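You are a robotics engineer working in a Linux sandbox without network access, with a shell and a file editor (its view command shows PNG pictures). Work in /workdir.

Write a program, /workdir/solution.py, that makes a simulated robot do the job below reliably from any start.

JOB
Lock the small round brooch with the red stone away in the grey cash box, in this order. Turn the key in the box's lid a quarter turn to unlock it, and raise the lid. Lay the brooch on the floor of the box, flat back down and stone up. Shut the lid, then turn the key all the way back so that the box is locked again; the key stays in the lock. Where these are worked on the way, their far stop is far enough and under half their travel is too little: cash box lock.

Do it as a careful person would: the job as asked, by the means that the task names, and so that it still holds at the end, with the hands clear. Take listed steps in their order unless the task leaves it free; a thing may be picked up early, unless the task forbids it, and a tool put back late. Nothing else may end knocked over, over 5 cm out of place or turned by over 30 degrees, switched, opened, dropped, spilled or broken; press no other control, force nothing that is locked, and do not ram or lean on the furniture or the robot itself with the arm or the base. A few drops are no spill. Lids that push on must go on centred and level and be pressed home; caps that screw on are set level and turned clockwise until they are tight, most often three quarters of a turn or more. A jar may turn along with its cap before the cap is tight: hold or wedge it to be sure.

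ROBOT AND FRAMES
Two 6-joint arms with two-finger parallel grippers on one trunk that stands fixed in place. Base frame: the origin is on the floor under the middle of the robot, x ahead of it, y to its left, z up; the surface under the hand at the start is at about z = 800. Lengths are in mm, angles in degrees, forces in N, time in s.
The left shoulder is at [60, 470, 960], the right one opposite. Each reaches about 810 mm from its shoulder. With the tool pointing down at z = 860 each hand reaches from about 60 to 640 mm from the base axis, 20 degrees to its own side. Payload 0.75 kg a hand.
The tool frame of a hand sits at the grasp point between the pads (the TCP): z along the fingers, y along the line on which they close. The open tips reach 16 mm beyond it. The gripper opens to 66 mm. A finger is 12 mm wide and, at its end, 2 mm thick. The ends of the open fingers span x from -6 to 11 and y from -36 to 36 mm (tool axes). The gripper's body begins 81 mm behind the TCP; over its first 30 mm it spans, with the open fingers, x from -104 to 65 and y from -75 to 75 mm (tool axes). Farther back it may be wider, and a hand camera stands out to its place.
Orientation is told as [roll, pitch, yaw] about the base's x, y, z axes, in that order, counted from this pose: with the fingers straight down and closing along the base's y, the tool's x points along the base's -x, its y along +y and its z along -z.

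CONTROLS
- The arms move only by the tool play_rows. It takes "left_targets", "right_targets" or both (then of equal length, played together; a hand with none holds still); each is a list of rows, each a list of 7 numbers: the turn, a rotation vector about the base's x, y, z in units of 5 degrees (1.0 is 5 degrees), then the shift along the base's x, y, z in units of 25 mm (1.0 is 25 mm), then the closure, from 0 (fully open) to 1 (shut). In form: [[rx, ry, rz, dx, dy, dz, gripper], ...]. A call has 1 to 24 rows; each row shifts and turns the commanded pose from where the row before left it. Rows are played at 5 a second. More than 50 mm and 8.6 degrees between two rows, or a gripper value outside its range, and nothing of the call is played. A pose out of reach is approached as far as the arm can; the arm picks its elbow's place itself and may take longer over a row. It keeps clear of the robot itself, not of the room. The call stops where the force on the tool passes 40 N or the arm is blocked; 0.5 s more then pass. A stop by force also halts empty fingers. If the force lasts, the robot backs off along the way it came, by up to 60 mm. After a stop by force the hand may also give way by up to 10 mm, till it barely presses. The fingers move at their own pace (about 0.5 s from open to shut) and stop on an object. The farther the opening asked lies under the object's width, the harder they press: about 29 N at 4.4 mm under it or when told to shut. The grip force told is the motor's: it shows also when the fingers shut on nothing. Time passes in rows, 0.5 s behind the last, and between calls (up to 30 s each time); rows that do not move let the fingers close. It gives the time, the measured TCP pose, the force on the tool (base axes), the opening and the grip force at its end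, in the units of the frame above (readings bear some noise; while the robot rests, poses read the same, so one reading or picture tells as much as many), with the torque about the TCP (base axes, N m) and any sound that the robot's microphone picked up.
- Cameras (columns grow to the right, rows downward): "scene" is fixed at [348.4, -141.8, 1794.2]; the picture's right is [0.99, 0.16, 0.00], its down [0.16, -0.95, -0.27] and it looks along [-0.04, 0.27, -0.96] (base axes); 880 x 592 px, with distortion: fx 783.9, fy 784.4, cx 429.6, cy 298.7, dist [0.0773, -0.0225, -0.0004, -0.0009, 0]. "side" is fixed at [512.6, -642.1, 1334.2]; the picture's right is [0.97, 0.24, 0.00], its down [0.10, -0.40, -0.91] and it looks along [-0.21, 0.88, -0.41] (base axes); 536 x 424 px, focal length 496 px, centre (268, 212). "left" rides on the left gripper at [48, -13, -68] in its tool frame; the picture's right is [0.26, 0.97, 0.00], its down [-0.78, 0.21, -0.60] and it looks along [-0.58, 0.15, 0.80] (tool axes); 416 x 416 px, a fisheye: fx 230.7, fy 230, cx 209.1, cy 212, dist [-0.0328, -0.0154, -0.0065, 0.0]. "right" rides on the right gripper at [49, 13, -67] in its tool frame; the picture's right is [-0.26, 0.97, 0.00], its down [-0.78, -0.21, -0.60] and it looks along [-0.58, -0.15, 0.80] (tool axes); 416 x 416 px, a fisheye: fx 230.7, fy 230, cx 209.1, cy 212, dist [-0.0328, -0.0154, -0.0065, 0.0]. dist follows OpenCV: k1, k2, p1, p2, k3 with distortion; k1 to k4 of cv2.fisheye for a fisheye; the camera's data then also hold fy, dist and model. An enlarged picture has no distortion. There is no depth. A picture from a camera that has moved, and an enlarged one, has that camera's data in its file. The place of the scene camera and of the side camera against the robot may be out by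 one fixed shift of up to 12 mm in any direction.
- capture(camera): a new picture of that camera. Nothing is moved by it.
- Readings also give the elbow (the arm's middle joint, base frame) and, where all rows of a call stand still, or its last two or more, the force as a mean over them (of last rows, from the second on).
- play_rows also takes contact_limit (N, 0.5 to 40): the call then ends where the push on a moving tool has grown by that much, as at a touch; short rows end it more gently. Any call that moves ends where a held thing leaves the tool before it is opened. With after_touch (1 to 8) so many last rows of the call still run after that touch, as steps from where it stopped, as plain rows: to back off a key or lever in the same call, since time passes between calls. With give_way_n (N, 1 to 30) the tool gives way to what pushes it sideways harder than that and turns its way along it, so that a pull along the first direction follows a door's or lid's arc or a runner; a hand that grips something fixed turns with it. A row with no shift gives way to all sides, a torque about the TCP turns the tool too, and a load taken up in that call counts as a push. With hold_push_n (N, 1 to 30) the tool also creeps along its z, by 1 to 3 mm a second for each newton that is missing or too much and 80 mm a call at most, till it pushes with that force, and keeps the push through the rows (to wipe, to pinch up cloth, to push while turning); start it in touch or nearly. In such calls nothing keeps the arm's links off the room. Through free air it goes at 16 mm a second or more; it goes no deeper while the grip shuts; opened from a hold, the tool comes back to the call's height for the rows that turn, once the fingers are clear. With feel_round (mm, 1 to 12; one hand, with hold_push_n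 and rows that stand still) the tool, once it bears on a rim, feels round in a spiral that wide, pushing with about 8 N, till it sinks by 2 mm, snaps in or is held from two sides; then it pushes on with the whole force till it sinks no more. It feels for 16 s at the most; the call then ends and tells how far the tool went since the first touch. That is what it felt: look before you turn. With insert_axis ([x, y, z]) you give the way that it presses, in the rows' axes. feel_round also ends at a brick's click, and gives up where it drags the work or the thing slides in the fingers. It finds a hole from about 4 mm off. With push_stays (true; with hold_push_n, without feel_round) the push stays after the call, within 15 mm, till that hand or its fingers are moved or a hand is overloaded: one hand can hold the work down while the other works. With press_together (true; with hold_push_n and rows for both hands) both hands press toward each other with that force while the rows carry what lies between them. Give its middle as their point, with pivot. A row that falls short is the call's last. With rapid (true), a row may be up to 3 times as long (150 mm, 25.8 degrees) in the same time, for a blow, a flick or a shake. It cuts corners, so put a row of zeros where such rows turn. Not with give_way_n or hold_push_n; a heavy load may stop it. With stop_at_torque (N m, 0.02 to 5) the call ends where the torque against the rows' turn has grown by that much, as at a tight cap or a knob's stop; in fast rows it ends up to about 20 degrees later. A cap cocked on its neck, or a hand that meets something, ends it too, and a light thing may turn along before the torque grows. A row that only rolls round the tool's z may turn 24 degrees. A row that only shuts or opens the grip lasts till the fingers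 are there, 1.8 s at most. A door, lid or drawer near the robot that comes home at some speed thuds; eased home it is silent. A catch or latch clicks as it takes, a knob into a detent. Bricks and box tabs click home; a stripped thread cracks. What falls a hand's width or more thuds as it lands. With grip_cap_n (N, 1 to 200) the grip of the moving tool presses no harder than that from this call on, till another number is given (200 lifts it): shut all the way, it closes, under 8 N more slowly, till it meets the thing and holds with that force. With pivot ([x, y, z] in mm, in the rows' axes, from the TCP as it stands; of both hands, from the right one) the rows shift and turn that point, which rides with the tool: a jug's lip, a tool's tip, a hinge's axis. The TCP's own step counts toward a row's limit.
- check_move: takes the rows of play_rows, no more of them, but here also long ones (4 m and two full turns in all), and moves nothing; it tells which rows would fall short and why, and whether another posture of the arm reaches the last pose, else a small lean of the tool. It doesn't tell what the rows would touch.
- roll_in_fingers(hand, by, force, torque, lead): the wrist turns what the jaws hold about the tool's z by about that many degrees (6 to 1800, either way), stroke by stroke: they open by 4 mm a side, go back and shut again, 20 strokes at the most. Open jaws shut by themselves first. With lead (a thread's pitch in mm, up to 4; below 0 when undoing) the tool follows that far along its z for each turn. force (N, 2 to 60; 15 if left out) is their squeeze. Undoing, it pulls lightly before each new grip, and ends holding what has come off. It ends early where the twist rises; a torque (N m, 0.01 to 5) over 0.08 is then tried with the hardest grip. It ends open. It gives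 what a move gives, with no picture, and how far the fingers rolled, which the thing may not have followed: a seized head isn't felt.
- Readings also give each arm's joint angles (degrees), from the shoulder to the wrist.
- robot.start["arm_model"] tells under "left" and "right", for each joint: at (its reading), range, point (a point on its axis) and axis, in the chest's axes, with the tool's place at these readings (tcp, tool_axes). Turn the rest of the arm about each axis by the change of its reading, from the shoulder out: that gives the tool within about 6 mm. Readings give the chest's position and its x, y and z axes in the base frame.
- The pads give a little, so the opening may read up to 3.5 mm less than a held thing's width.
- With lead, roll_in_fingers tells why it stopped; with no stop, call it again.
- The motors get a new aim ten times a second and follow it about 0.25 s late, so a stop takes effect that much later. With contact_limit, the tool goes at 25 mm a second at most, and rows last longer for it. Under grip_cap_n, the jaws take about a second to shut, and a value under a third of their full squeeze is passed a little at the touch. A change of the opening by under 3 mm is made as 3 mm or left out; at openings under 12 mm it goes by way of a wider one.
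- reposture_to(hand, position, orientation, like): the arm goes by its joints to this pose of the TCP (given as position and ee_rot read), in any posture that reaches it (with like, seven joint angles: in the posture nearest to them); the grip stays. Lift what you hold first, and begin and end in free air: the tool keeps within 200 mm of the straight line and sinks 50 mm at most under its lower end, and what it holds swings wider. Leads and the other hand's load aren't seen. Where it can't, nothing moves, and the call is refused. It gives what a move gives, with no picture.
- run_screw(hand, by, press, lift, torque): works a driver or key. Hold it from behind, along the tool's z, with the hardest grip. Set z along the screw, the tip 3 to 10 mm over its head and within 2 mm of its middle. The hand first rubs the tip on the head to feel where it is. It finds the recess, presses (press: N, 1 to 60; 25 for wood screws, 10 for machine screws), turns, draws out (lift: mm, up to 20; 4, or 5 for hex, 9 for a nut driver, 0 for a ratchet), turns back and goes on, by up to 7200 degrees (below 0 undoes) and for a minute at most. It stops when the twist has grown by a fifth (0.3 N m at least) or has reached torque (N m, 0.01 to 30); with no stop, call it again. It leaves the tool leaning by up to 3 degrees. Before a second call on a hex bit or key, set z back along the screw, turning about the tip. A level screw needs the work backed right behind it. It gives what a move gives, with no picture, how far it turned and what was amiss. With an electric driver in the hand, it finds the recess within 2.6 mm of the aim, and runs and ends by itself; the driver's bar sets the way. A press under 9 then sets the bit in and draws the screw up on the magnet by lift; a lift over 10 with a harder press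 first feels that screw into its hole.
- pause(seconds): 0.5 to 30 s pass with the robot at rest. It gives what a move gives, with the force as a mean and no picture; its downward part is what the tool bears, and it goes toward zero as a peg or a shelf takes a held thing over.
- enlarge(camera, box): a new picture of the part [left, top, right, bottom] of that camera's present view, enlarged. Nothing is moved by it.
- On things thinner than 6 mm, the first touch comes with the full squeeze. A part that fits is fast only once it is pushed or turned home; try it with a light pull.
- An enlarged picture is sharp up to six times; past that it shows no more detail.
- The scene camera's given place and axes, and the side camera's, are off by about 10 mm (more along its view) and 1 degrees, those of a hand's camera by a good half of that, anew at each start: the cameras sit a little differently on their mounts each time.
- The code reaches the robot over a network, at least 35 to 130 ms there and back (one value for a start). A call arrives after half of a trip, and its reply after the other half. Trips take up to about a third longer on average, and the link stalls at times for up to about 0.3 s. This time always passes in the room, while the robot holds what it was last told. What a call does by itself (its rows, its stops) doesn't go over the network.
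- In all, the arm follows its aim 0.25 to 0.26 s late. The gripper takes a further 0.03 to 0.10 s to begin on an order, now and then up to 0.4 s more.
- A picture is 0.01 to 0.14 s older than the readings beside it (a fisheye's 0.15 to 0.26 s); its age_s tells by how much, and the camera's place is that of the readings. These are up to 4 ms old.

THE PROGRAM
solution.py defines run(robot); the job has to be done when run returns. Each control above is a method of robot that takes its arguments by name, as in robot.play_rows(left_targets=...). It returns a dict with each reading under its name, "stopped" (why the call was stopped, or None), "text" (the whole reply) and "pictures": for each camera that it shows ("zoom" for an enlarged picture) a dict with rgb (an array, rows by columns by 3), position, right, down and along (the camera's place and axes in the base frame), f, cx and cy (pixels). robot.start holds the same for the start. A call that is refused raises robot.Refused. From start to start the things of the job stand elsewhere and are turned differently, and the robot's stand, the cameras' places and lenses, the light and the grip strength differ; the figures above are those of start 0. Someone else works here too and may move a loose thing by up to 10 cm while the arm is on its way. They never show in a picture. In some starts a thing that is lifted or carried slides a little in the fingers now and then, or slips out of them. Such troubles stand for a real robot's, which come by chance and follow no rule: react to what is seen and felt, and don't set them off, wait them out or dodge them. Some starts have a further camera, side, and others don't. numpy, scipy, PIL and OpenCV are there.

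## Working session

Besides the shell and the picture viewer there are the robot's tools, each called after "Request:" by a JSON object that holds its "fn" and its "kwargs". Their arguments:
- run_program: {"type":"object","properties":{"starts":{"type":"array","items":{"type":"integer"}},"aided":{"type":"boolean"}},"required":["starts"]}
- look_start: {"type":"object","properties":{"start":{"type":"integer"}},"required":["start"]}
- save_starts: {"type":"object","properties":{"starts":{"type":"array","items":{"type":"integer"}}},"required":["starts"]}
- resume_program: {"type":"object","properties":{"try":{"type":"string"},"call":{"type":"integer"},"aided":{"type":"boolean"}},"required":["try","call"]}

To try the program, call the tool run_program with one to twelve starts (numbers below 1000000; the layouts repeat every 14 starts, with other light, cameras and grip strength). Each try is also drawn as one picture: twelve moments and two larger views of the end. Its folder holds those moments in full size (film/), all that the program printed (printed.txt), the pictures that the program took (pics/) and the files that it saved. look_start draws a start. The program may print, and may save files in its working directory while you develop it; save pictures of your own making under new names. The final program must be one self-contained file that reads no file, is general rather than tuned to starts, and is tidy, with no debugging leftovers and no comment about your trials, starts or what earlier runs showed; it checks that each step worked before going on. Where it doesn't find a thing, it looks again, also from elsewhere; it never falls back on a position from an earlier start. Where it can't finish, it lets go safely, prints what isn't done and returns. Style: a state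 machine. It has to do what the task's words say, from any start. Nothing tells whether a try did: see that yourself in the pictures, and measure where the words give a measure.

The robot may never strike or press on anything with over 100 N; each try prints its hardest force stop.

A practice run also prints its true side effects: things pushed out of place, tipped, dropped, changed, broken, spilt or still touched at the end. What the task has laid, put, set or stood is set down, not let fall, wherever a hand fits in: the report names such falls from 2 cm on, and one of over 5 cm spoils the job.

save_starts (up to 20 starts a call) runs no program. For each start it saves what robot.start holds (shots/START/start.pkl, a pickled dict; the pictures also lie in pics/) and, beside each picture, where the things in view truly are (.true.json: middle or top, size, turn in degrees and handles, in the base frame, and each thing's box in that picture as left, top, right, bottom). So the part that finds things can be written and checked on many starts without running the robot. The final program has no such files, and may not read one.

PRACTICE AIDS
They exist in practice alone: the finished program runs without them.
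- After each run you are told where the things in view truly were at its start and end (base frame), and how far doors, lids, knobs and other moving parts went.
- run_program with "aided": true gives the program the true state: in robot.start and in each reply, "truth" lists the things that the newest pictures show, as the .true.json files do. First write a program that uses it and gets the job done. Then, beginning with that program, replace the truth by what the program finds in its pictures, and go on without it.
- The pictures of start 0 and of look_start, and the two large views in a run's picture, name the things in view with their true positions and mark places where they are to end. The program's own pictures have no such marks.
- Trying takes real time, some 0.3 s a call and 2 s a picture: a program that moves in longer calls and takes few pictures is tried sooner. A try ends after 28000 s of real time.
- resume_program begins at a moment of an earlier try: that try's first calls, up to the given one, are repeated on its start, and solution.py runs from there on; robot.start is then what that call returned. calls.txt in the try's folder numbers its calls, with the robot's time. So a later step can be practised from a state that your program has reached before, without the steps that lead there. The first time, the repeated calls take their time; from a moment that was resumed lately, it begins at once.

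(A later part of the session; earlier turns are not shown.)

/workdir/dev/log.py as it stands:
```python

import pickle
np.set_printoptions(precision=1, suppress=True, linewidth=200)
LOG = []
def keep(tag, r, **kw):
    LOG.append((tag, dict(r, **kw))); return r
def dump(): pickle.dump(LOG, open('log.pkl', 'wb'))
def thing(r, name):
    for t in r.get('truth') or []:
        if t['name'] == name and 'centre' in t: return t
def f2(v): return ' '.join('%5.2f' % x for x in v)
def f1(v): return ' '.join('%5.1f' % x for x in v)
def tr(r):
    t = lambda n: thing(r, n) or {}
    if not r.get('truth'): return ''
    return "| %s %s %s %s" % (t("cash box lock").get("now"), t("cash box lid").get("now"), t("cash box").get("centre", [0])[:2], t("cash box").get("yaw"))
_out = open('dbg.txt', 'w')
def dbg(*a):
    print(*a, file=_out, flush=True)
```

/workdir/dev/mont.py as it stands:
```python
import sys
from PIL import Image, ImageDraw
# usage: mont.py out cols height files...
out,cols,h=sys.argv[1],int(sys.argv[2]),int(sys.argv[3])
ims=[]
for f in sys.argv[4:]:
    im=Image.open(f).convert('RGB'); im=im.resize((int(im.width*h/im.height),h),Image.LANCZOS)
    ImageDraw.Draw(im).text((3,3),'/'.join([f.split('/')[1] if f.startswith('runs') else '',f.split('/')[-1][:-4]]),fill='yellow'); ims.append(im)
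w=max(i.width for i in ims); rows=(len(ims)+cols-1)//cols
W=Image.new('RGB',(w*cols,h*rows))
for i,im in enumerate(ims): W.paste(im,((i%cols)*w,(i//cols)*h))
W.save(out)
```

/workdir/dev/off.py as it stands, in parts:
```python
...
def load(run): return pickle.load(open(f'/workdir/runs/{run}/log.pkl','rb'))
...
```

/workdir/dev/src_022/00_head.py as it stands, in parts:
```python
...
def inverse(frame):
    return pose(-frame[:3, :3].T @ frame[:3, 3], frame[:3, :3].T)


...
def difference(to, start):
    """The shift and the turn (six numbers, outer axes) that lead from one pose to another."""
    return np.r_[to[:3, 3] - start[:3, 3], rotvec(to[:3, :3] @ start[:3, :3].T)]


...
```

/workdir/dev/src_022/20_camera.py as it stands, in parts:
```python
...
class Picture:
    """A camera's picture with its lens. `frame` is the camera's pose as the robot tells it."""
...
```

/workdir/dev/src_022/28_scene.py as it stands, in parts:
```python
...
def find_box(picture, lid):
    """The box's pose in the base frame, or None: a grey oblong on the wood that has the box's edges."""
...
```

```bash
cd /workdir; grep pick_b runs/022_start34/trace.txt | sed -e 's/  */ /g' | head -9; grep -B4 -A1 'force on' runs/022_start34/dbg.txt | sed -e 's/  */ /g'| cut -c1-150; echo; grep -E 'look|==' runs/022_start41/dbg.txt | awk '/==/{printf "%s ",$2} /look/{printf "%s%s ",$(NF-2),$(NF-1)}'; echo; grep raise_ runs/022_start41/trace.txt | sed -e 's/  */ /g' | head -9; cat > dev/t13.py <<'E'
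exec(open('/workdir/dev/off.py').read())
import json
from PIL import Image
def ld(f): return Picture(dict(json.load(open(f[:-4]+'.json')),rgb=np.array(Image.open(f).convert('RGB'))))
if __name__=='__main__':
  _s=sight_box
  def sight_box(p,m,*a,**k):
    S=_s(p,m,*a,**k); print('   guess',(p.frame@inverse(m))[:2,3],'%.2f'%S.share,S.fit.found.sum(),'%.0f'%S.merit,end=';'); return S
  for f in sys.argv[1:]:
    b=find_box(ld(f),0); print('\n',f,None if b is None else difference(b,np.eye(4)))
E
python3 dev/t13.py runs/022_start38/pics/00[3-9]_s*.png; python3 dev/mont.py dev/m.png 2 400 runs/022_start38/pics/00[3-9]_*.png
```

```text
 78.5 pick_b n11 lead 0.1 -0.5 0.8 -0.3 -0.7 q3 103 tips -134.7 31.3 25.9 F 3 -4 6
 80.6 pick_b n6 lead 0.1 -0.3 0.3 -0.4 -0.2 q3 105 tips -136.3 32.3 6.9 F -0 -2 7
 81.6 pick_b n2 lead 0.0 -1.5 0.3 -0.1 -0.3 q3 105 tips -136.3 32.8 6.0 F 7 -11 2
 82.6 pick_b n2 lead 0.0 -1.4 0.6 -0.3 -0.9 q3 105 tips -136.4 32.6 6.1 F 7 -11 4
 83.6 pick_b n2 lead 0.1 -1.0 0.3 -0.4 -0.6 q3 106 tips -136.3 32.5 6.3 F 5 -9 7
 84.6 pick_b n2 lead 0.1 -0.7 0.2 -0.4 -0.7 q3 106 tips -136.3 32.3 6.5 F 4 -6 11
 85.6 pick_b n2 lead -0.0 -0.5 0.5 -0.3 -1.4 q3 107 tips -136.2 32.0 6.6 F 1 -4 14
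 86.6 pick_b n2 lead 0.0 0.1 -0.1 -0.3 -0.8 q3 108 tips -136.2 32.3 7.2 F -2 1 14
 87.7 pick_b n2 lead 0.0 0.3 0.2 -0.7 -1.6 q3 108 tips -135.9 32.1 7.5 F -5 1 23
== pick_brooch 75.3
 look010 ok 212 0.89 at -139.8 31.2 40.7 innov -3.8 -1.1 0.2 lid 100.0 | 90.0 100.0 [501.0, 106.0] -90.0
 brooch [-140.4 33.5 0. ] true -139.0 34.0 6.0
 plan (np.float64(-15.0), 12) clutter 82
 !! 89.5 ['stopped in row 1 (left hand): the force on the tool passed its limit at 40 ', 'None'] F 2.5 -2.2 -0.2
== recover 89.5

locate survey [550.0,82.0] unlock [550.0,82.0] [550.0,82.0] [550.0,81.0] raise_lid [550.0,81.0] [550.0,81.0] [550.0,81.0] [564.0,81.0] seek_brooch [564.0,81.0] pick_brooch [564.0,81.0] lay_brooch [564.0,81.0] [564.0,81.0] shut_lid [564.0,81.0] [564.0,80.0] [564.0,80.0] [564.0,80.0] lock [564.0,80.0] [564.0,80.0] [565.0,80.0] finish 
 43.7 raise_ n18 lead 0.0 -0.4 0.2 -0.6 0.0 q3 106 tips -117.8 19.4 111.5 F 2 -4 5
 45.6 raise_ n5 lead -0.2 -0.3 -0.6 -0.7 0.1 q3 104 tips -97.6 18.6 75.5 F -8 11 5
 47.4 raise_ n5 lead -0.3 -0.4 -0.4 -0.8 -0.1 q3 102 tips -81.9 20.4 72.4 F -8 12 5
 48.4 raise_ n2 lead -0.1 -1.5 -0.4 -0.3 -0.2 q3 102 tips -81.6 19.2 73.6 F -2 3 -1
 56.1 raise_ n33 lead -0.3 -0.2 -1.3 0.0 0.4 q3 81 tips -53.9 21.0 152.8 F -14 16 -3
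 69.3 raise_ n55 lead -0.1 -0.4 -0.6 0.8 -0.1 q3 59 tips 139.9 101.9 196.9 F -24 4 -1
 70.5 raise_ n2 lead -0.1 -0.4 -0.6 0.8 0.1 q3 59 tips 140.4 102.2 196.9 F -13 3 2
 72.2 raise_ n6 lead -0.3 -2.8 -0.2 0.5 0.5 q3 72 tips 111.9 148.5 220.9 F 23 -5 -1
 74.2 raise_ n2 lead -0.2 -0.3 -1.0 -0.2 0.3 q3 68 tips 109.4 148.9 218.0 F -22 3 -1
   guess [530.  10.] 0.60 201 119;   guess [275. 545.] 0.42 87 37;   guess [ 280. -555.] 0.35 55 19;   guess [155. -50.] 0.21 68 14;   guess [190. -55.] 0.25 83 19;
 runs/022_start38/pics/003_scene.png None
   guess [ 175. -190.] 0.29 92 26;   guess [860. -80.] 0.36 132 47;   guess [ 865. -105.] 0.36 137 49;   guess [530.  70.] 0.42 148 58;   guess [845. -35.] 0.43 149 60;
 runs/022_start38/pics/004_side.png None
```

View /workdir/dev/m.png

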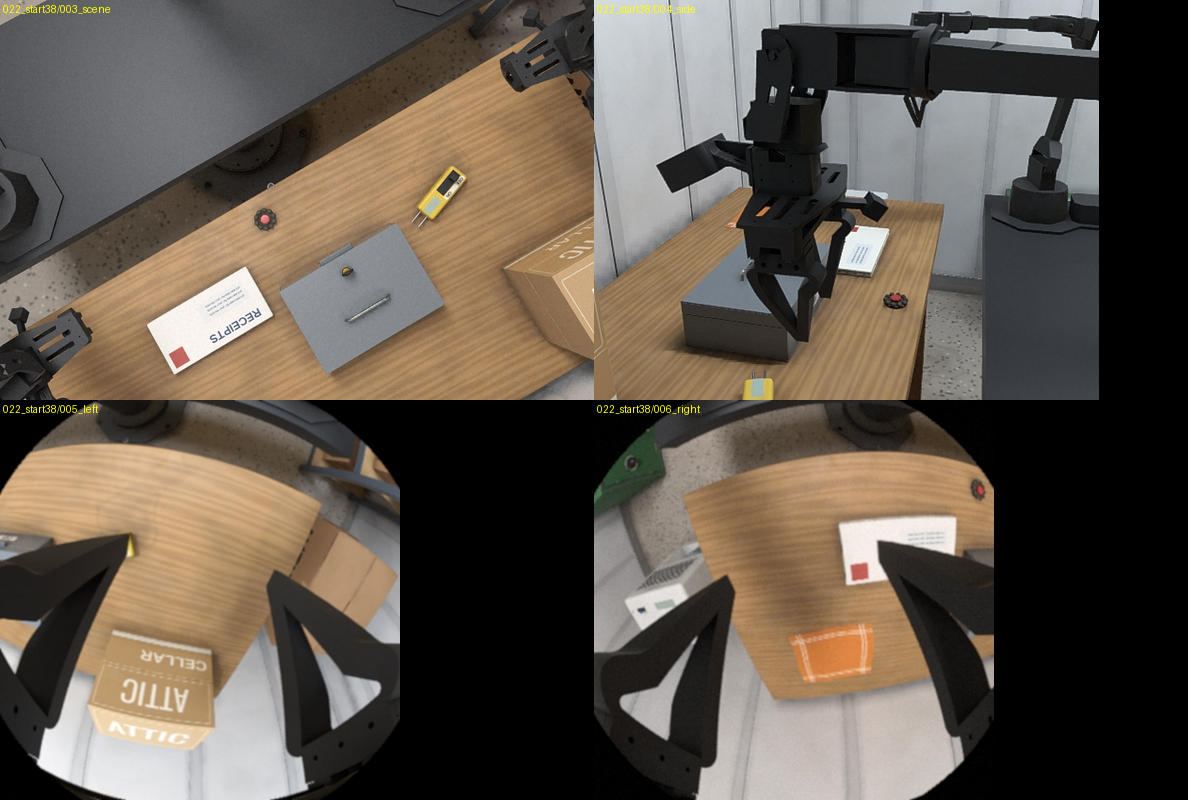

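```bash
cd /workdir; ls; ls dev src; wc -l src/*.py; cat dev/mkd.sh
```

```text
dev
pics
runs
shots
solution.py
src
start0
dev:
D.pkl
base.py
e1.py
e10.py
e11.py
e12.py
e2.py
e3.py
e4.py
e5.py
e6.py
e7.py
e8.py
e9.py
log.py
m.png
mk.sh
mkd.sh
mont.py
off.py
pre.py
scenes_a.png
scenes_b.png
scenes_c.png
src_018
src_022
sum.py
t1.py
t10.py
t11.py
t12.py
t13.py
t2.py
t3.py
t4.py
t5.py
t6.py
t7.py
t8.py
t9.py
truths.py
wrap.py
x1.py

src:
00_head.py
10_arm.py
20_camera.py
22_edges.py
24_fingers.py
26_box.py
28_scene.py
30_hand.py
40_paths.py
50_job.py
   80 src/00_head.py
  132 src/10_arm.py
   55 src/20_camera.py
   85 src/22_edges.py
   48 src/24_fingers.py
  111 src/26_box.py
   99 src/28_scene.py
  127 src/30_hand.py
  135 src/40_paths.py
  358 src/50_job.py
 1230 total
#!/bin/sh
cd /workdir; cat src/*.py dev/log.py dev/wrap.py $1 > solution.py; python3 -c "import ast;ast.parse(open('solution.py').read())"
```

```bash
cd /workdir; cat src/00_head.py src/10_arm.py src/20_camera.py
```

```text
"""Lock the brooch away in the cash box: unlock, raise the lid, lay the brooch in, shut, lock.

Lengths are in mm and angles in degrees. A pose is a 4x4 matrix. The box frame has its
origin on the table under the middle of the box, x toward the hinge and z up.
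"""
from collections import namedtuple
from itertools import cycle, product

import cv2
import numpy as np
from scipy.spatial.transform import Rotation


# ---------------------------------------------------------------- geometry

def vec(*values):
    return np.array(values, float)


def unit(v):
    return v / np.linalg.norm(v, axis=-1, keepdims=True)


def turn(rotation_vector):
    return cv2.Rodrigues(np.radians(np.asarray(rotation_vector, float)))[0]


def rotvec(matrix):
    return Rotation.from_matrix(matrix).as_rotvec(degrees=True)


def pose(position=(0, 0, 0), axes=np.eye(3)):
    result = np.eye(4)
    result[:3, :3], result[:3, 3] = axes, position
    return result


def inverse(frame):
    return pose(-frame[:3, :3].T @ frame[:3, 3], frame[:3, :3].T)


def apply(frame, points):
    return np.asarray(points, float) @ frame[:3, :3].T + frame[:3, 3]


def shifted(frame, shift):
    return pose(frame[:3, 3] + shift, frame[:3, :3])


def difference(to, start):
    """The shift and the turn (six numbers, outer axes) that lead from one pose to another."""
    return np.r_[to[:3, 3] - start[:3, 3], rotvec(to[:3, :3] @ start[:3, :3].T)]


def nudged(frame, change):
    return pose(frame[:3, 3] + change[:3], turn(change[3:6]) @ frame[:3, :3])


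def between(start, to, mm, degrees):
    """Evenly spaced poses after `start` up to `to`, at most so far apart."""
    change = difference(to, start)
    count = int(max(np.linalg.norm(change[:3]) / mm, np.linalg.norm(change[3:]) / degrees)) + 1
    return [nudged(start, change * (i + 1) / count) for i in range(count)]


FINGERS_DOWN = np.diag([-1.0, 1.0, -1.0])


def aim(heading, dip, spin=0.0):
    """Tool axes with the fingers pointing along `heading`, `dip` below the level."""
    return turn([0, 0, heading]) @ turn([0, dip - 90, 0]) @ FINGERS_DOWN @ turn([0, 0, spin])


class Setback(Exception):
    """A step did not work out."""


class Stopped(Setback):
    """The robot broke off a move."""


# ---------------------------------------------------------------- arms

FULL_OPENING = 66.0
KEY_GRIP, BROOCH_GRIP, FULL_GRIP = 8, 20, 200   # caps on the squeeze, in N
TIP = 16.0                  # the fingertips lie this far beyond the TCP
STRAIGHTEST_ELBOW = 29.5    # the controller does not stretch the arm further
EASY_ELBOW = 38.0           # from here on, friction no longer reads as a large force
LEAD_UP = vec(0.15, -0.3, -0.1, 0.2, 0.3, 0.3)          # first guesses of how far the command must lead
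LEAD_DOWN = vec(-0.2, -2.4, -1.0, -0.2, -0.2, -0.3)     # a joint whose angle grows, and one whose angle falls


class Chain:
    """Kinematics of one arm, from the model that the robot supplies."""

    def __init__(self, model, chest):
        self.used = [i for i, (low, high) in enumerate(model["range"]) if high > low]
        self.at = np.array(model["at"])[self.used]
        self.range = np.array(model["range"])[self.used]
        self.points = apply(chest, model["point"])[self.used]
        self.axes = unit(np.array(model["axis"])[self.used]) @ chest[:3, :3].T
        self.tool = chest @ pose(model["tcp"], turn(rotvec(np.array(model["tool_axes"]).T)))
        self.shoulder = self.points[1]

    def forward(self, joints):
        """The tool's pose and its Jacobian (per degree)."""
        frame, points, axes = np.eye(4), [], []
        for point, axis, angle in zip(self.points, self.axes, joints - self.at):
            rotation = turn(axis * angle)
            points.append(apply(frame, point))
            axes.append(frame[:3, :3] @ axis)
            frame = frame @ pose(point - rotation @ point, rotation)
        tool = frame @ self.tool
        return tool, np.hstack([np.radians(np.cross(axes, tool[:3, 3] - points)), axes]).T

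    def solve(self, target, joints):
        """The joint angles nearest to `joints` that give the pose, or come closest to it."""
        weight = vec(1, 1, 1, 3, 3, 3)
        low, high = self.range.T.copy()
        low[2] = STRAIGHTEST_ELBOW - 10
        for _ in range(40):
            tool, jacobian = self.forward(joints)
            jacobian = jacobian * weight[:, None]
            step = np.linalg.solve(jacobian.T @ jacobian + 0.01 * np.eye(6),
                                   jacobian.T @ (difference(target, tool) * weight))
            size = np.abs(step).max()
            joints = np.clip(joints + step * 20 / max(size, 20), low, high)
            if size < 0.01:
                break
        return joints


class Arm:
    """One arm, moved by its joint readings.

    Friction lets each joint stop short of its command, so the command leads each joint
    in the way that it is going, by the lag last seen in that direction.
    """

    def __init__(self, robot, side):
        self.robot, self.side = robot, side
        self.sign = 1.0 if side == "left" else -1.0
        chest = pose(robot.start["chest position"], np.array(robot.start["chest axes"]).T)
        self.chain = Chain(robot.start["arm_model"][side], chest)
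        self.lead_up, self.lead_down, self.way = LEAD_UP, LEAD_DOWN, np.zeros(6)
        self.note(robot.start)
        self.closure = 0.0
        self.command, self.command_joints, self.command_known = self.read, self.joints, False

    def note(self, reply):
        self.reply = reply
        angles = Rotation.from_euler("xyz", reply[self.side + "_ee_rot"], degrees=True)
        self.read = pose(reply[self.side + "_position"], angles.as_matrix() @ FINGERS_DOWN)
        self.joints = self.chain.solve(self.read, np.array(reply[self.side + "_joint angles"])[self.chain.used])
        self.opening = reply[self.side + "_opening"]
        self.squeeze = reply[self.side + "_grasp_force"]
        if reply.get("stopped"):
            self.command, self.command_joints, self.command_known = self.read, self.joints, False
            raise Stopped(reply["stopped"])

    def reposture(self, joints):
        """Go to a posture through free air. This also makes the commanded pose known."""
        target = self.chain.forward(joints)[0]
        angles = Rotation.from_matrix(target[:3, :3] @ FINGERS_DOWN).as_euler("xyz", degrees=True)
        seven = np.zeros(7)
        seven[self.chain.used] = joints
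        self.note(self.robot.reposture_to(hand=self.side, position=target[:3, 3].tolist(),
                                          orientation=angles.tolist(), like=seven.tolist()))
        self.command, self.command_joints, self.command_known = target, joints, True

    def play(self, commands, opening=None, **options):
        """Send joint commands as rows."""
        if opening is not None:
            self.closure = float(np.clip(1 - opening / FULL_OPENING, 0, 1))
        rows = []
        for joints in commands:
            joints = np.clip(joints, self.chain.range[:, 0] + 3, self.chain.range[:, 1] - 3)
            joints[2] = max(joints[2], STRAIGHTEST_ELBOW)
            for command in between(self.command, self.chain.forward(joints)[0], 45, 8):
                change = difference(command, self.command)
                rows.append([*(change[3:] / 5).tolist(), *(change[:3] / 25).tolist(), self.closure])
                self.command = command
            self.command_joints = joints
        for first in range(0, len(rows), 24):
            self.note(self.robot.play_rows(**{self.side + "_targets": rows[first:first + 24]}, **options))

    def follow(self, postures, **options):
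        """Go through closely spaced postures, one a row."""
        anchor, lead = self.joints, self.command_joints - self.joints
        self.way = np.zeros(6)
        commands = []
        for joints in postures:
            moving = np.abs(joints - anchor) > 0.05
            self.way = np.where(moving, np.sign(joints - anchor), self.way)
            anchor = np.where(moving, joints, anchor)
            commands.append(joints + np.select([self.way > 0, self.way < 0], [self.lead_up, self.lead_down], lead))
        self.play(commands, **options)

    def learn_lag(self):
        """After a move through free air: remember how far each joint stayed behind."""
        way = self.way * self.command_known
        lead, room = self.command_joints - self.joints, 0.3 * (LEAD_UP - LEAD_DOWN) + 0.4
        self.lead_up = np.where(way > 0, np.clip(lead, LEAD_UP - room, LEAD_UP + room), self.lead_up)
        self.lead_down = np.where(way < 0, np.clip(lead, LEAD_DOWN - room, LEAD_DOWN + room), self.lead_down)

    def ease(self):
        """Take the lead off the two shoulder joints, so that they don't creep on."""
        middle = (LEAD_UP + LEAD_DOWN + self.lead_up + self.lead_down) / 4
        self.play([np.r_[(self.joints + middle)[:2], self.command_joints[2:]]] * 2)

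    def set_opening(self, opening, rows=2, **options):
        self.play([self.command_joints] * rows, opening, **options)

# ---------------------------------------------------------------- pictures

class Picture:
    """A camera's picture with its lens. `frame` is the camera's pose as the robot tells it."""

    def __init__(self, data):
        self.rgb = np.asarray(data["rgb"], np.float32)
        self.frame = pose(data["position"], turn(rotvec(np.array([data["right"], data["down"], data["along"]]).T)))
        self.focal = vec(data["f"], data.get("fy", data["f"]))
        self.centre = vec(data["cx"], data["cy"]) - 0.5
        self.fisheye = data.get("model") == "fisheye"
        self.dist = np.array(data.get("dist", np.zeros(5)), float)
        self.size = vec(*self.rgb.shape[1::-1])
        logs = np.log(cv2.GaussianBlur(self.rgb, (0, 0), 0.8) + 8)
        self.light = logs.mean(axis=2)
        self.warmth = logs[..., 0] - logs[..., 2]
        self.redness = logs[..., 0] - logs[..., 1]

    def project(self, points):
        """Pixels of points given in the camera's axes; NaN where the lens can't show them."""
        points = np.asarray(points, float)
        across = np.maximum(np.linalg.norm(points[..., :2], axis=-1), 1e-9)
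        angle = np.arctan2(across, points[..., 2])
        k = self.dist
        if self.fisheye:
            radius = angle * np.polyval([k[3], k[2], k[1], k[0], 1], angle ** 2)
        else:
            radius = np.tan(angle) * np.polyval([k[4], k[1], k[0], 1], np.tan(angle) ** 2)
        radius = np.where(angle < (1.2 if self.fisheye else 1.0), radius, np.nan)
        return self.centre + self.focal * points[..., :2] * (radius / across)[..., None]

    def rays(self, pixels):
        """Unit directions of pixels in the camera's axes."""
        flat = ((np.asarray(pixels, float) - self.centre) / self.focal).reshape(-1, 1, 2)
        undistort = cv2.fisheye.undistortPoints if self.fisheye else cv2.undistortPoints
        flat = undistort(flat, np.eye(3), self.dist).reshape(np.shape(pixels))
        return unit(np.concatenate([flat, np.ones_like(flat[..., :1])], axis=-1))

    def shows(self, pixels, margin, hidden=None):
        inside = ((pixels >= margin) & (pixels <= self.size - 1 - margin)).all(axis=-1)
        if self.fisheye:
            inside &= np.linalg.norm(pixels - self.centre, axis=-1) < 0.96 * self.focal[0] - margin
        return inside if hidden is None else inside & (sample(hidden, pixels) == 0)


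def capture(robot, camera):
    return Picture(robot.capture(camera=camera)["pictures"][camera])


def sample(image, pixels):
    flat = np.nan_to_num(pixels, nan=-9).astype(np.float32).reshape(-1, pixels.shape[-2], 2)
    values = cv2.remap(image, flat, None, cv2.INTER_LINEAR, borderMode=cv2.BORDER_REPLICATE)
    return values.reshape(pixels.shape[:-1] + image.shape[2:])
```

```bash
cd /workdir; cat src/22_edges.py src/24_fingers.py src/26_box.py
```

```text
def strokes(start, end, spacing):
    """Short pieces (n, 2, 3) along a straight edge: a point, and one a little further on."""
    start, end = np.asarray(start, float), np.asarray(end, float)
    count = max(2, round(np.linalg.norm(end - start) / spacing))
    points = start + np.outer((np.arange(count) + 0.5) / count, end - start)
    return np.stack([points, points + 0.3 * unit(end - start)], axis=1)


def ring_strokes(frame, radius, count):
    """The same along a circle about the z of `frame`."""
    angles = np.linspace(0, 2 * np.pi, count, endpoint=False)[:, None] + [0, 0.02]
    return apply(frame, radius * np.stack([np.cos(angles), np.sin(angles), 0 * angles], axis=-1))


def stroke_pixels(picture, pieces):
    """Where pieces of edge lie in the picture, and their normals there (to the left of their way)."""
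    ends = picture.project(pieces)
    along = unit(ends[..., 1, :] - ends[..., 0, :] + 1e-9)
    return ends[..., 0, :], along[..., ::-1] * [1, -1]


def edge_strength(picture, pixels, normals, offsets, sided):
    """How sharply light and colour change across each piece, at these offsets from it.

    For a `sided` piece, only a change toward more light on the normal's side counts.
    """
    spots = pixels[:, None] + offsets[:, None] * normals[:, None]
    along = normals[:, None, ::-1] * [1, -1]
    before, after = (sum(sample(picture.rgb, spots + side * normals[:, None] + slide * along)
                         for slide in (-1.5, 0, 1.5)) / 3 for side in (-1.2, 1.2))
    mean, change = (before + after) / 2, after - before
    level = mean.mean(axis=2) + 15
    light = change.mean(axis=2) / level
    colour = (change - light[..., None] * mean) @ vec(2, 0, -2) / level
    return np.where(sided[:, None], np.maximum(light, 0), np.hypot(light, colour))


def match_edges(picture, pixels, normals, reach, sided):
    """For each piece, the offset of the likeliest edge within `reach` pixels, and its strength."""
    offsets = np.arange(-reach - 1, reach + 1.01, 0.5)
    strength = edge_strength(picture, pixels, normals, offsets, sided)
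    before, middle, after = strength[:, :-2], strength[:, 1:-1], strength[:, 2:]
    peaks = np.where((middle >= before) & (middle > after), middle, 0)
    best = np.argmax(np.minimum(peaks, 0.35) * np.exp(-(offsets[1:-1] / reach) ** 2), axis=1)
    at = np.arange(len(pixels)), best
    fine = 0.25 * (after[at] - before[at]) / (2 * middle[at] - before[at] - after[at] + 1e-6)
    return offsets[1:-1][best] + np.clip(fine, -0.5, 0.5), peaks[at]


Fit = namedtuple("Fit", "state seen found certainty")


def fit_edges(picture, place, sided, state, spread, reaches, hidden=None, rounding=0.0):
    """Adjust `state` until the edge pieces `place(state)` lie on edges of the picture.

    `spread` is how far each number of the state is expected to lie from zero, `rounding` how far
    an edge may lie from its piece. The result tells which pieces are in view, which lie on an
    edge, and the picture's information matrix.
    """
    state = np.array(state, float)
    for reach in reaches:
        pieces = place(state)
        pixels, normals = stroke_pixels(picture, pieces)
        seen = picture.shows(pixels, 4, hidden) & np.isfinite(normals).all(axis=1)
        if seen.sum() < 4:
            return Fit(state, seen, np.zeros_like(seen), np.zeros((len(state),) * 2))
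        pixels, normals = pixels[seen], normals[seen]
        offsets, strength = match_edges(picture, pixels, normals, reach, sided[seen])
        slopes = np.nan_to_num([((picture.project(place(state + 0.01 * step)[seen, 0]) - pixels) * normals).sum(axis=1)
                                for step in np.eye(len(state))]).T / 0.01
        slack = np.hypot(1, rounding * picture.focal[0] / np.linalg.norm(pieces[seen, 0], axis=1))
        offsets, slopes = offsets / slack, slopes / slack[:, None]
        trust = np.clip((strength - 0.04) / 0.12, 0, 1)
        step = np.zeros(len(state))
        for tolerance in np.geomspace(reach, max(reach / 6, 0.7), 6):
            weights = trust / (1 + ((offsets - slopes @ step) / tolerance) ** 2) ** 2 / (1 + tolerance) ** 2
            certainty = slopes.T * weights @ slopes
            step = np.linalg.solve(certainty + np.diag(spread ** -2.0),
                                   slopes.T @ (weights * offsets) - state / spread ** 2)
        state += step
    found = seen.copy()
    found[seen] = (np.abs(offsets - slopes @ step) < 1.2) & (strength > 0.07)
    return Fit(state, seen, found, certainty)

# ---------------------------------------------------------------- the hand in its own camera

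FINGER_MIDDLE = 3.5         # the fingers sit this far along the tool's x from the wrist's roll axis
# Places on a finger: across it from its middle, outward from the gap, and the tool's z.
FINGER_OUTLINE = [((12.1, 18.2, -20), (4.75, 2.15, 16), 3.0), ((4, 0.1, 16), (-4, 0.1, 16), 1.3),
                  ((-4.75, 0.1, 16), (-18.1, 3.9, -20), 3.0), ((-18.1, 3.9, -20), (-28.1, 6.7, -48), 3.0)]
FINGER_WEDGE = [(x * side, out, z) for side in (-1, 1)
                for x, out, z in [(5, 0, 16), (5, 2.2, 16), (15, 25, -36), (24, 5.5, -36)]]
FINGER_ROOT = [(x * side, out, z) for side in (-1, 1)
               for x, out, z in [(24, 5.5, -36), (15, 28, -34), (16, 38, -42), (16, 40, -85), (34, 7, -85), (32, 7, -56)]]


def on_finger(places, side, opening):
    return (np.array(places, float) + [FINGER_MIDDLE, opening / 2, 0]) * [1, side, 1]


def finger_strokes(opening):
    """The fingers' outline, directed so that the pictured normals point outward."""
    return np.concatenate([strokes(*on_finger([start, end], side, opening)[::-side], spacing)
                           for side in (-1, 1) for start, end, spacing in FINGER_OUTLINE])


def finger_mask(picture, mount, opening):
    mask = np.zeros(picture.light.shape, np.uint8)
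    for side in (-1, 1):
        for part in (FINGER_WEDGE, FINGER_ROOT):
            corners = on_finger(part, side, opening)
            points = corners[:, None, None] + np.linspace(0, 1, 9)[:, None] * (corners - corners[:, None])[:, :, None]
            pixels = picture.project(apply(inverse(mount), points.reshape(-1, 3)))
            pixels = pixels[np.isfinite(pixels[:, 0])].round().astype(np.int32)
            if len(pixels) > 2:
                cv2.fillConvexPoly(mask, cv2.convexHull(pixels), 1)
    return cv2.dilate(mask, np.ones((7, 7), np.uint8)).astype(np.float32)


def find_mount(picture, told, opening):
    """Where the camera truly sits on the hand, from the outline of the dark fingers; or None."""
    outline = apply(inverse(told), finger_strokes(opening))
    sideways = np.arange(-13, 13.1)
    shifts = np.stack(np.meshgrid(sideways, sideways, np.arange(-28, 28.1, 2)), axis=-1).reshape(-1, 3)
    normals = stroke_pixels(picture, outline[::2])[1]
    pixels = picture.project(outline[::2, 0] - shifts[:, None])
    contrast = sample(picture.light, pixels + 2.5 * normals) - sample(picture.light, pixels - 2.5 * normals)
    state = np.r_[shifts[np.argmax(np.clip(contrast, -0.3, 0.7).mean(axis=1))], 0, 0, 0]
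    fit = fit_edges(picture, lambda s: apply(inverse(nudged(np.eye(4), s)), outline), np.zeros(len(outline), bool),
                    state, vec(5, 5, 10, 0.3, 0.3, 0.3), (6, 4, 3, 2))
    return told @ nudged(np.eye(4), fit.state) if fit.found.sum() > 0.75 * max(fit.seen.sum(), 60) else None


# ---------------------------------------------------------------- the cash box

TABLE = 800.0               # height of the table top in the base frame
BODY = vec(-85, -125, 0), vec(85, 125, 61.5)
LID = vec(-85.3, -125.5, 62.3), vec(85.5, 125.5, 83.5)
TAB = vec(-95, -35, 63.5), vec(-85, 35, 68)
LABEL = [vec(-85, 35, 20), vec(-85, -35, 20), vec(-85, -35, 40), vec(-85, 35, 40)]
HINGE = vec(87, 0, 61)
LOCK = vec(-55, 0, 85.7)
BARREL_RADIUS, COLLAR_RADIUS = 7.7, 12.0
BOW = vec(-55, 0, 106)      # middle of the key's round grip
BOW_RADII = vec(11.5, 11.5, 2.5)
BOX_FLOOR = 4.0
ROUNDING = 0.4              # of the box's edges
LID_SHUT, LID_OPEN = 0.0, 100.0
LOCKED, UNLOCKED = 0.0, 90.0    # the key turns clockwise from where its bow lies along the hinge


def lid_frame(angle):
    """Takes places on the shut lid to where they are with the lid raised by `angle`."""
    rotation = turn([0, angle, 0])
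    return pose(HINGE - rotation @ HINGE, rotation)


def bow_frame(angle):
    """The key's bow on the shut lid: x down, z through the disc."""
    return pose(BOW, turn([0, 0, -angle]) @ turn([0, 90, 0]))


def cuboid_strokes(low, high, spacing):
    corners = np.array([[(low, high)[i >> axis & 1][axis] for axis in range(3)] for i in range(8)])
    return np.concatenate([strokes(corners[i], corners[i | 1 << axis], spacing)
                           for i in range(8) for axis in range(3) if not i >> axis & 1])


BODY_EDGES = cuboid_strokes(*BODY, 6)
LID_EDGES = np.concatenate([cuboid_strokes(*LID, 5), cuboid_strokes(*TAB, 6),
                            ring_strokes(pose(LOCK), BARREL_RADIUS, 24), ring_strokes(pose(LOCK), COLLAR_RADIUS, 12)])
LABEL_EDGES = np.concatenate([strokes(LABEL[i - 1], LABEL[i], 4 if i % 2 else 1.5) for i in range(4)])


def behind(points, eye, low, high):
    """Which points a cuboid hides from the eye."""
    way = points - eye + 1e-9
    near, far = np.sort([(low + 0.3 - eye) / way, (high - 0.3 - eye) / way], axis=0)
    return np.maximum(near.max(axis=-1), 0) < np.minimum(far.min(axis=-1), 1)


def hidden_by_box(points, eye, lid):
    to_lid = inverse(lid_frame(lid))
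    on_lid = apply(to_lid, points), apply(to_lid, eye)
    return behind(points, eye, *BODY) | behind(*on_lid, *LID) | behind(*on_lid, *TAB)


def bow_outline(eye):
    """The outline of the dark, lens-shaped bow, in its own frame, as seen from `eye` in that frame."""
    toward = unit(eye / BOW_RADII)
    across = unit(np.cross(toward, [0, 0, 1]))
    return ring_strokes(pose(axes=np.array([np.cross(toward, across), across, -toward]).T), 1, 40) * BOW_RADII


class BoxOutline:
    """The edges of the box that show from one place."""

    def __init__(self, eye, lid, key):
        def showing(pieces, frame=np.eye(4)):
            return pieces[~hidden_by_box(apply(frame, pieces[:, 0]), eye, lid)]

        on_key = lid_frame(lid) @ bow_frame(key)
        self.body = showing(BODY_EDGES)
        self.label = showing(LABEL_EDGES[unit(eye - LABEL_EDGES[:, 0])[:, 0] < -0.2])
        self.lid = showing(LID_EDGES if lid > 2 else LID_EDGES[LID_EDGES[:, 0, 2] > LID[0][2]], lid_frame(lid))
        if lid <= 2:
            self.body = self.body[self.body[:, 0, 2] < BODY[1][2]]
        self.bow = showing(bow_outline(apply(inverse(on_key), eye)), on_key)
        self.part = np.repeat(["body", "label", "lid", "bow"], [len(p) for p in (self.body, self.label, self.lid, self.bow)])
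        self.sided = np.isin(self.part, ["label", "bow"])

    def pieces(self, lid, key):
        raised = lid_frame(lid)
        return np.concatenate([self.body, self.label, apply(raised, self.lid), apply(raised @ bow_frame(key), self.bow)])


class Sighting:
    """The box fitted to a picture: the pose of what carries the camera, in the box frame, and the lid's and key's angles."""

    def __init__(self, picture, mount, expected, spread, start, reach, hidden):
        carrier, lid, key = expected
        state = start
        for reaches in ((reach, reach * 0.7, reach * 0.45), (5, 3, 2)):
            outline = BoxOutline((nudged(carrier, state) @ mount)[:3, 3], lid + state[6], key + state[7])

            def place(s):
                return apply(inverse(nudged(carrier, s) @ mount), outline.pieces(lid + s[6], key + s[7]))

            fit = fit_edges(picture, place, outline.sided, state, spread, reaches, hidden, ROUNDING)
            state = fit.state
        self.pose, self.lid, self.key = nudged(carrier, state), lid + state[6], key + state[7]
        self.fit, self.outline = fit, outline
        self.share = fit.found.sum() / max(fit.seen.sum(), 1)
        self.merit = fit.found.sum() * self.share - 0.5 * np.sum((state / spread) ** 2)


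def sight_box(picture, mount, expected, spread, hidden=None, tries=12):
    """The best of several fits, begun at scattered states round the expected one."""
    starts = np.random.default_rng(0).normal(size=(tries, 8)) * spread
    starts[:2] = 0
    return max((Sighting(picture, mount, expected, spread, start, 18 if i else 7, hidden) for i, start in enumerate(starts)),
               key=lambda sighting: sighting.merit)
```

```bash
cd /workdir; cat src/28_scene.py src/30_hand.py
```

```text
def plan_view(picture, camera, low, high, height, step, hidden=None):
    """Where a level grid of places lies in the picture: the places, their pixels, and which of them show."""
    x, y = np.meshgrid(np.arange(low[0], high[0], step), np.arange(low[1], high[1], step))
    places = np.stack([x, y, np.full(x.shape, height)], axis=-1).astype(float)
    pixels = picture.project(apply(inverse(camera), places))
    return places, pixels, picture.shows(pixels, 2, hidden)


def area_mean(image, valid, kernel):
    """The mean of the valid part of the image under the kernel, wherever the kernel is put."""
    total, count = (cv2.filter2D(layer.astype(np.float32), -1, kernel.astype(np.float32), borderType=cv2.BORDER_CONSTANT)
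                    for layer in (image * valid, valid))
    return np.where(count > 0.4 * kernel.sum(), total / np.maximum(count, 1), np.nan)


def peaks(score, apart, count):
    """The indices of the highest separate peaks."""
    score = np.nan_to_num(score, nan=-9).astype(np.float32)
    tops = np.argwhere((score >= cv2.dilate(score, np.ones((apart, apart), np.uint8))) & (score > -9))
    return [tuple(top) for top in tops[np.argsort(-score[tuple(tops.T)])[:count]]]


def find_box(picture, lid):
    """The box's pose in the base frame, or None: a grey oblong on the wood that has the box's edges."""
    step = 5
    places, pixels, valid = plan_view(picture, picture.frame, (150, -600), (900, 600), TABLE + LID[1][2], step)
    warmth = sample(picture.warmth, pixels)
    around = np.stack(np.meshgrid(*[np.arange(-200, 201, step)] * 2), axis=-1)
    yaws, scores = np.arange(-80, 81, 5), []
    for yaw in yaws:
        local = around @ turn([0, 0, yaw])[:2, :2]
        outside = (np.abs(local) - LID[1][:2]).max(axis=-1)
        sides = [area_mean(warmth, valid, (sign * local[..., axis] > LID[1][axis] + 5) & (outside < 45))
                 for axis in (0, 1) for sign in (-1, 1)]
        scores.append(np.sort(sides, axis=0)[:3].mean(axis=0) - area_mean(warmth, valid, outside < 0))
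    scores = np.nan_to_num(scores, nan=-9)
    best, merit, tilt = None, 0, 3 if picture.fisheye else 0.5
    for at in peaks(scores.max(axis=0), 9, 5):
        guess = pose([*places[at][:2], TABLE], turn([0, 0, yaws[scores.argmax(axis=0)[at]]]))
        seen = sight_box(picture, inverse(guess) @ picture.frame, (np.eye(4), lid, LOCKED),
                         vec(12, 12, 4, tilt, tilt, 4, 0.01, 0.01))
        if seen.share > 0.65 and seen.merit > merit:
            x, y, _, _, _, yaw = difference(guess @ inverse(seen.pose), np.eye(4))
            best, merit = pose([x, y, TABLE], turn([0, 0, yaw])), seen.merit
    return best


def read_key(picture, camera, hidden):
    """The key's angle in the shut lid, from the outline of its bow; None if the bow isn't seen."""
    def outline(angle, slip):
        bow = inverse(shifted(camera, slip)) @ bow_frame(angle)
        return apply(bow, bow_outline(inverse(bow)[:3, 3]))

    sided, readings = np.ones(len(outline(0, 0)), bool), []
    for guess in np.arange(0, UNLOCKED + 1, 10):
        fit = fit_edges(picture, lambda s: outline(guess + s[0], s[1:]), sided, np.zeros(4), vec(15, 1, 1, 1), (4, 3, 2, 2), hidden)
        pixels, normals = stroke_pixels(picture, outline(guess + fit.state[0], fit.state[1:]))
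        contrast = sample(picture.light, pixels + normals) - sample(picture.light, pixels - normals)
        if fit.found.sum() > 0.5 * max(fit.seen.sum(), 0.7 * len(sided)):
            readings.append((contrast[fit.seen].mean(), guess + fit.state[0]))
    return max(readings)[1] if readings else None


# ---------------------------------------------------------------- the brooch

BROOCH_RADIUS, STONE_RADIUS, STONE_HEIGHT = 22.0, 9.0, 9.5


def over_floor(place):
    return (np.abs(place[:2]) < BODY[1][:2]).all()


def find_brooch(picture, camera, hidden=None):
    """Where the brooch lies stone up, on the table or in the open box: a red spot in a dark ring. Or None."""
    step = 1.5
    places, pixels, valid = plan_view(picture, camera, (-330, -330), (100, 330), STONE_HEIGHT, step, hidden)
    redness, light = sample(picture.redness, pixels), sample(picture.light, pixels)
    radius = np.hypot(*np.meshgrid(*[np.arange(-21, 21.1, step)] * 2))
    stone, ring = radius < STONE_RADIUS - 2, (radius > STONE_RADIUS + 4) & (radius < BROOCH_RADIUS - 3)
    score = area_mean(redness, valid, stone) - area_mean(redness, valid, ring)
    score -= np.maximum(area_mean(light, valid, ring) - area_mean(light, valid, stone) - 0.1, 0)
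    for at in peaks(score, 9, 1):
        if score[at] > 0.35:
            near = valid & (np.linalg.norm(places - places[at], axis=-1) < STONE_RADIUS + 5)
            red = near & (redness > np.percentile(redness[near], 90) - score[at] / 2)
            spot, eye = places[red].mean(axis=0), camera[:3, 3]
            ground = BOX_FLOOR * over_floor(spot)
            return np.r_[(spot + (eye - spot) * ground / (eye - spot)[2])[:2], ground]
    return None


def find_clutter(picture, camera, hidden, place):
    """The places round the brooch whose colour is not that of the bare ground."""
    places, pixels, valid = plan_view(picture, camera, place - 60, place + 60, place[2] + STONE_HEIGHT, 3, hidden)
    valid &= np.linalg.norm((places - place)[..., :2], axis=-1) > BROOCH_RADIUS + 7
    warmth = sample(picture.warmth, pixels)[valid]
    return places[valid][np.abs(warmth - np.median(warmth)) > 0.3]


# ---------------------------------------------------------------- the hand at the box

# What lies between the readings and the hand's true pose in the box frame.
JOINT_ERROR, TOOL_ERROR, BOX_ERROR, LOCAL_ERROR = (slice(i, i + 6) for i in range(0, 24, 6))
LOCAL_SPREAD = vec(1.3, 1.3, 1.3, 0.45, 0.45, 0.45)
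ERROR_SPREAD = np.r_[1, 1, 1, 2.2, 2.2, 2.2, 1, 1, 1.5, 0.5, 0.5, 0.5, 18, 18, 6, 0.1, 0.1, 1.2, LOCAL_SPREAD]
BOX_DRIFT = vec(0.3, 0.3, 0.05, 0, 0, 0.08)
FIT_NOISE = vec(0.3, 0.3, 0.3, 0.1, 0.1, 0.1)


class Hand:
    """An arm with its camera, moved in the box frame.

    The readings are off the true pose, so a Kalman filter learns their errors from each sight of the box.
    """

    def __init__(self, arm, box):
        self.arm, self.box, self.sign = arm, box, arm.sign
        self.mount = None       # the camera's pose on the tool
        self.error, self.doubt, self.looked_from = np.zeros(24), np.diag(ERROR_SPREAD ** 2), arm.joints

    def pose_at(self, joints, error):
        tool = self.arm.chain.forward(joints + error[JOINT_ERROR])[0] @ nudged(np.eye(4), error[TOOL_ERROR])
        return nudged(inverse(nudged(self.box, error[BOX_ERROR])) @ tool, error[LOCAL_ERROR])

    @property
    def pose(self):
        return self.pose_at(self.arm.joints, self.error)

    @property
    def box_pose(self):
        return nudged(self.box, self.error[BOX_ERROR])

    def postures(self, poses):
        """The joint readings that go with poses in the box frame, each near the one before."""
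        offsets, result = self.error[JOINT_ERROR], [self.arm.joints]
        for target in poses:
            tool = self.box_pose @ nudged(target, -self.error[LOCAL_ERROR]) @ inverse(nudged(np.eye(4), self.error[TOOL_ERROR]))
            result.append(self.arm.chain.solve(tool, result[-1] + offsets) - offsets)
        return result[1:]

    def outward(self, place):
        """The level direction from the shoulder to a place."""
        return unit((place - apply(inverse(self.box_pose), self.arm.chain.shoulder)) * [1, 1, 0])

    def least_lean(self, pose_for, lean=0):
        """The least lean from `lean` on at which `pose_for(lean)` leaves the elbow well bent."""
        while lean < 60 and self.postures([pose_for(lean)])[0][2] < EASY_ELBOW + 0.7 * max(17 - lean, 0):
            lean += 1
        return lean

    def follow(self, poses, **options):
        self.arm.follow(self.postures(poses), **options)

    def move(self, *targets, step=25, **options):
        """Go through free air by way of some poses."""
        poses = [self.pose]
        for target in targets:
            poses += between(poses[-1], target, step, 7)
        self.follow(poses[1:] + poses[-1:], **options)
        self.arm.learn_lag()

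    def miss(self, target):
        """How far the TCP is from a pose, in the tool's axes."""
        return apply(inverse(self.pose), target[:3, 3])

    def nudge(self, shift, spin=0.0):
        """Shift the TCP (tool axes) and turn it about its z with elbow and wrist alone, which have little friction."""
        tool, jacobian = self.arm.chain.forward(self.arm.joints)
        slopes = np.vstack([tool[:3, :3].T @ jacobian[:3, 2:], tool[:3, 2] @ jacobian[3:, 2:]])
        change = np.linalg.solve(slopes.T @ slopes + np.diag([0.3, 0.3, 0.3, 1e-4]), slopes.T @ np.r_[shift, spin])
        shares = np.linspace(0, 1, 2 + int(abs(spin) / 7))[1:]
        self.arm.play([self.arm.command_joints + share * np.r_[0, 0, change] for share in [*shares, 1]])

    def trim(self, target, across, along):
        """Close the last gap to a pose, to within so much across and along the fingers."""
        if np.linalg.norm(self.miss(target)) > 8:
            self.move(target, step=5)
        self.arm.ease()
        for _ in range(7):
            miss = self.miss(target)
            if np.linalg.norm(miss[:2]) < across and abs(miss[2]) < along:
                break
            self.nudge(np.clip(miss, -5, 5))

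    def picture(self):
        """A new picture of the hand's camera, with the mask of the fingers in it."""
        picture = capture(self.arm.robot, self.arm.side)
        if self.mount is None:
            self.mount = find_mount(picture, inverse(self.arm.read) @ picture.frame, self.arm.opening)
        if self.mount is None:
            raise Setback("the hand's camera doesn't make out the fingers")
        return picture, finger_mask(picture, self.mount, self.arm.opening)

    def unsettle_box(self, drift):
        self.doubt[BOX_ERROR, BOX_ERROR] += np.diag((drift * BOX_DRIFT) ** 2)

    def look(self, view, lids, key, lid_spread=0.01):
        """Sight the box, with the lid near one of these angles, the likeliest first, and learn from it.

        Returns the lid's angle, or None if the picture doesn't fit.
        """
        travel = np.linalg.norm(self.arm.joints - self.looked_from)
        self.looked_from, kept = self.arm.joints, np.r_[np.ones(18), np.full(6, np.exp(-travel / 50))]
        self.error *= kept
        self.doubt = self.doubt * np.outer(kept, kept) + np.diag((1 - kept ** 2) * ERROR_SPREAD ** 2)
        self.unsettle_box(1)
        expected = self.pose
        slopes = np.array([difference(self.pose_at(self.arm.joints, self.error + 0.1 * step), expected)
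                           for step in np.eye(24)]).T / 0.1
        doubt = slopes @ self.doubt @ slopes.T
        spread = np.r_[np.hypot(np.sqrt(np.diag(doubt)), 1.5 * LOCAL_SPREAD), lid_spread, 5]
        seen = None
        for tries, lid in product((8, 40), lids):
            if seen is None or seen.share < 0.84:
                other = sight_box(view[0], self.mount, (expected, lid, key), spread, view[1], tries)
                if seen is None or other.share > seen.share + 0.08 * (lid != lids[0]):
                    seen = other
        if seen.share < 0.68 or seen.fit.found.sum() < 50:
            return None
        noise = np.linalg.inv(seen.fit.certainty + np.diag(np.r_[np.full(6, 1e-3), spread[6:] ** -2]))[:6, :6]
        gain = self.doubt @ slopes.T @ np.linalg.inv(doubt + noise + np.diag(FIT_NOISE ** 2))
        self.error += gain @ seen.fit.state[:6]
        self.doubt -= gain @ slopes @ self.doubt
        return seen.lid
```

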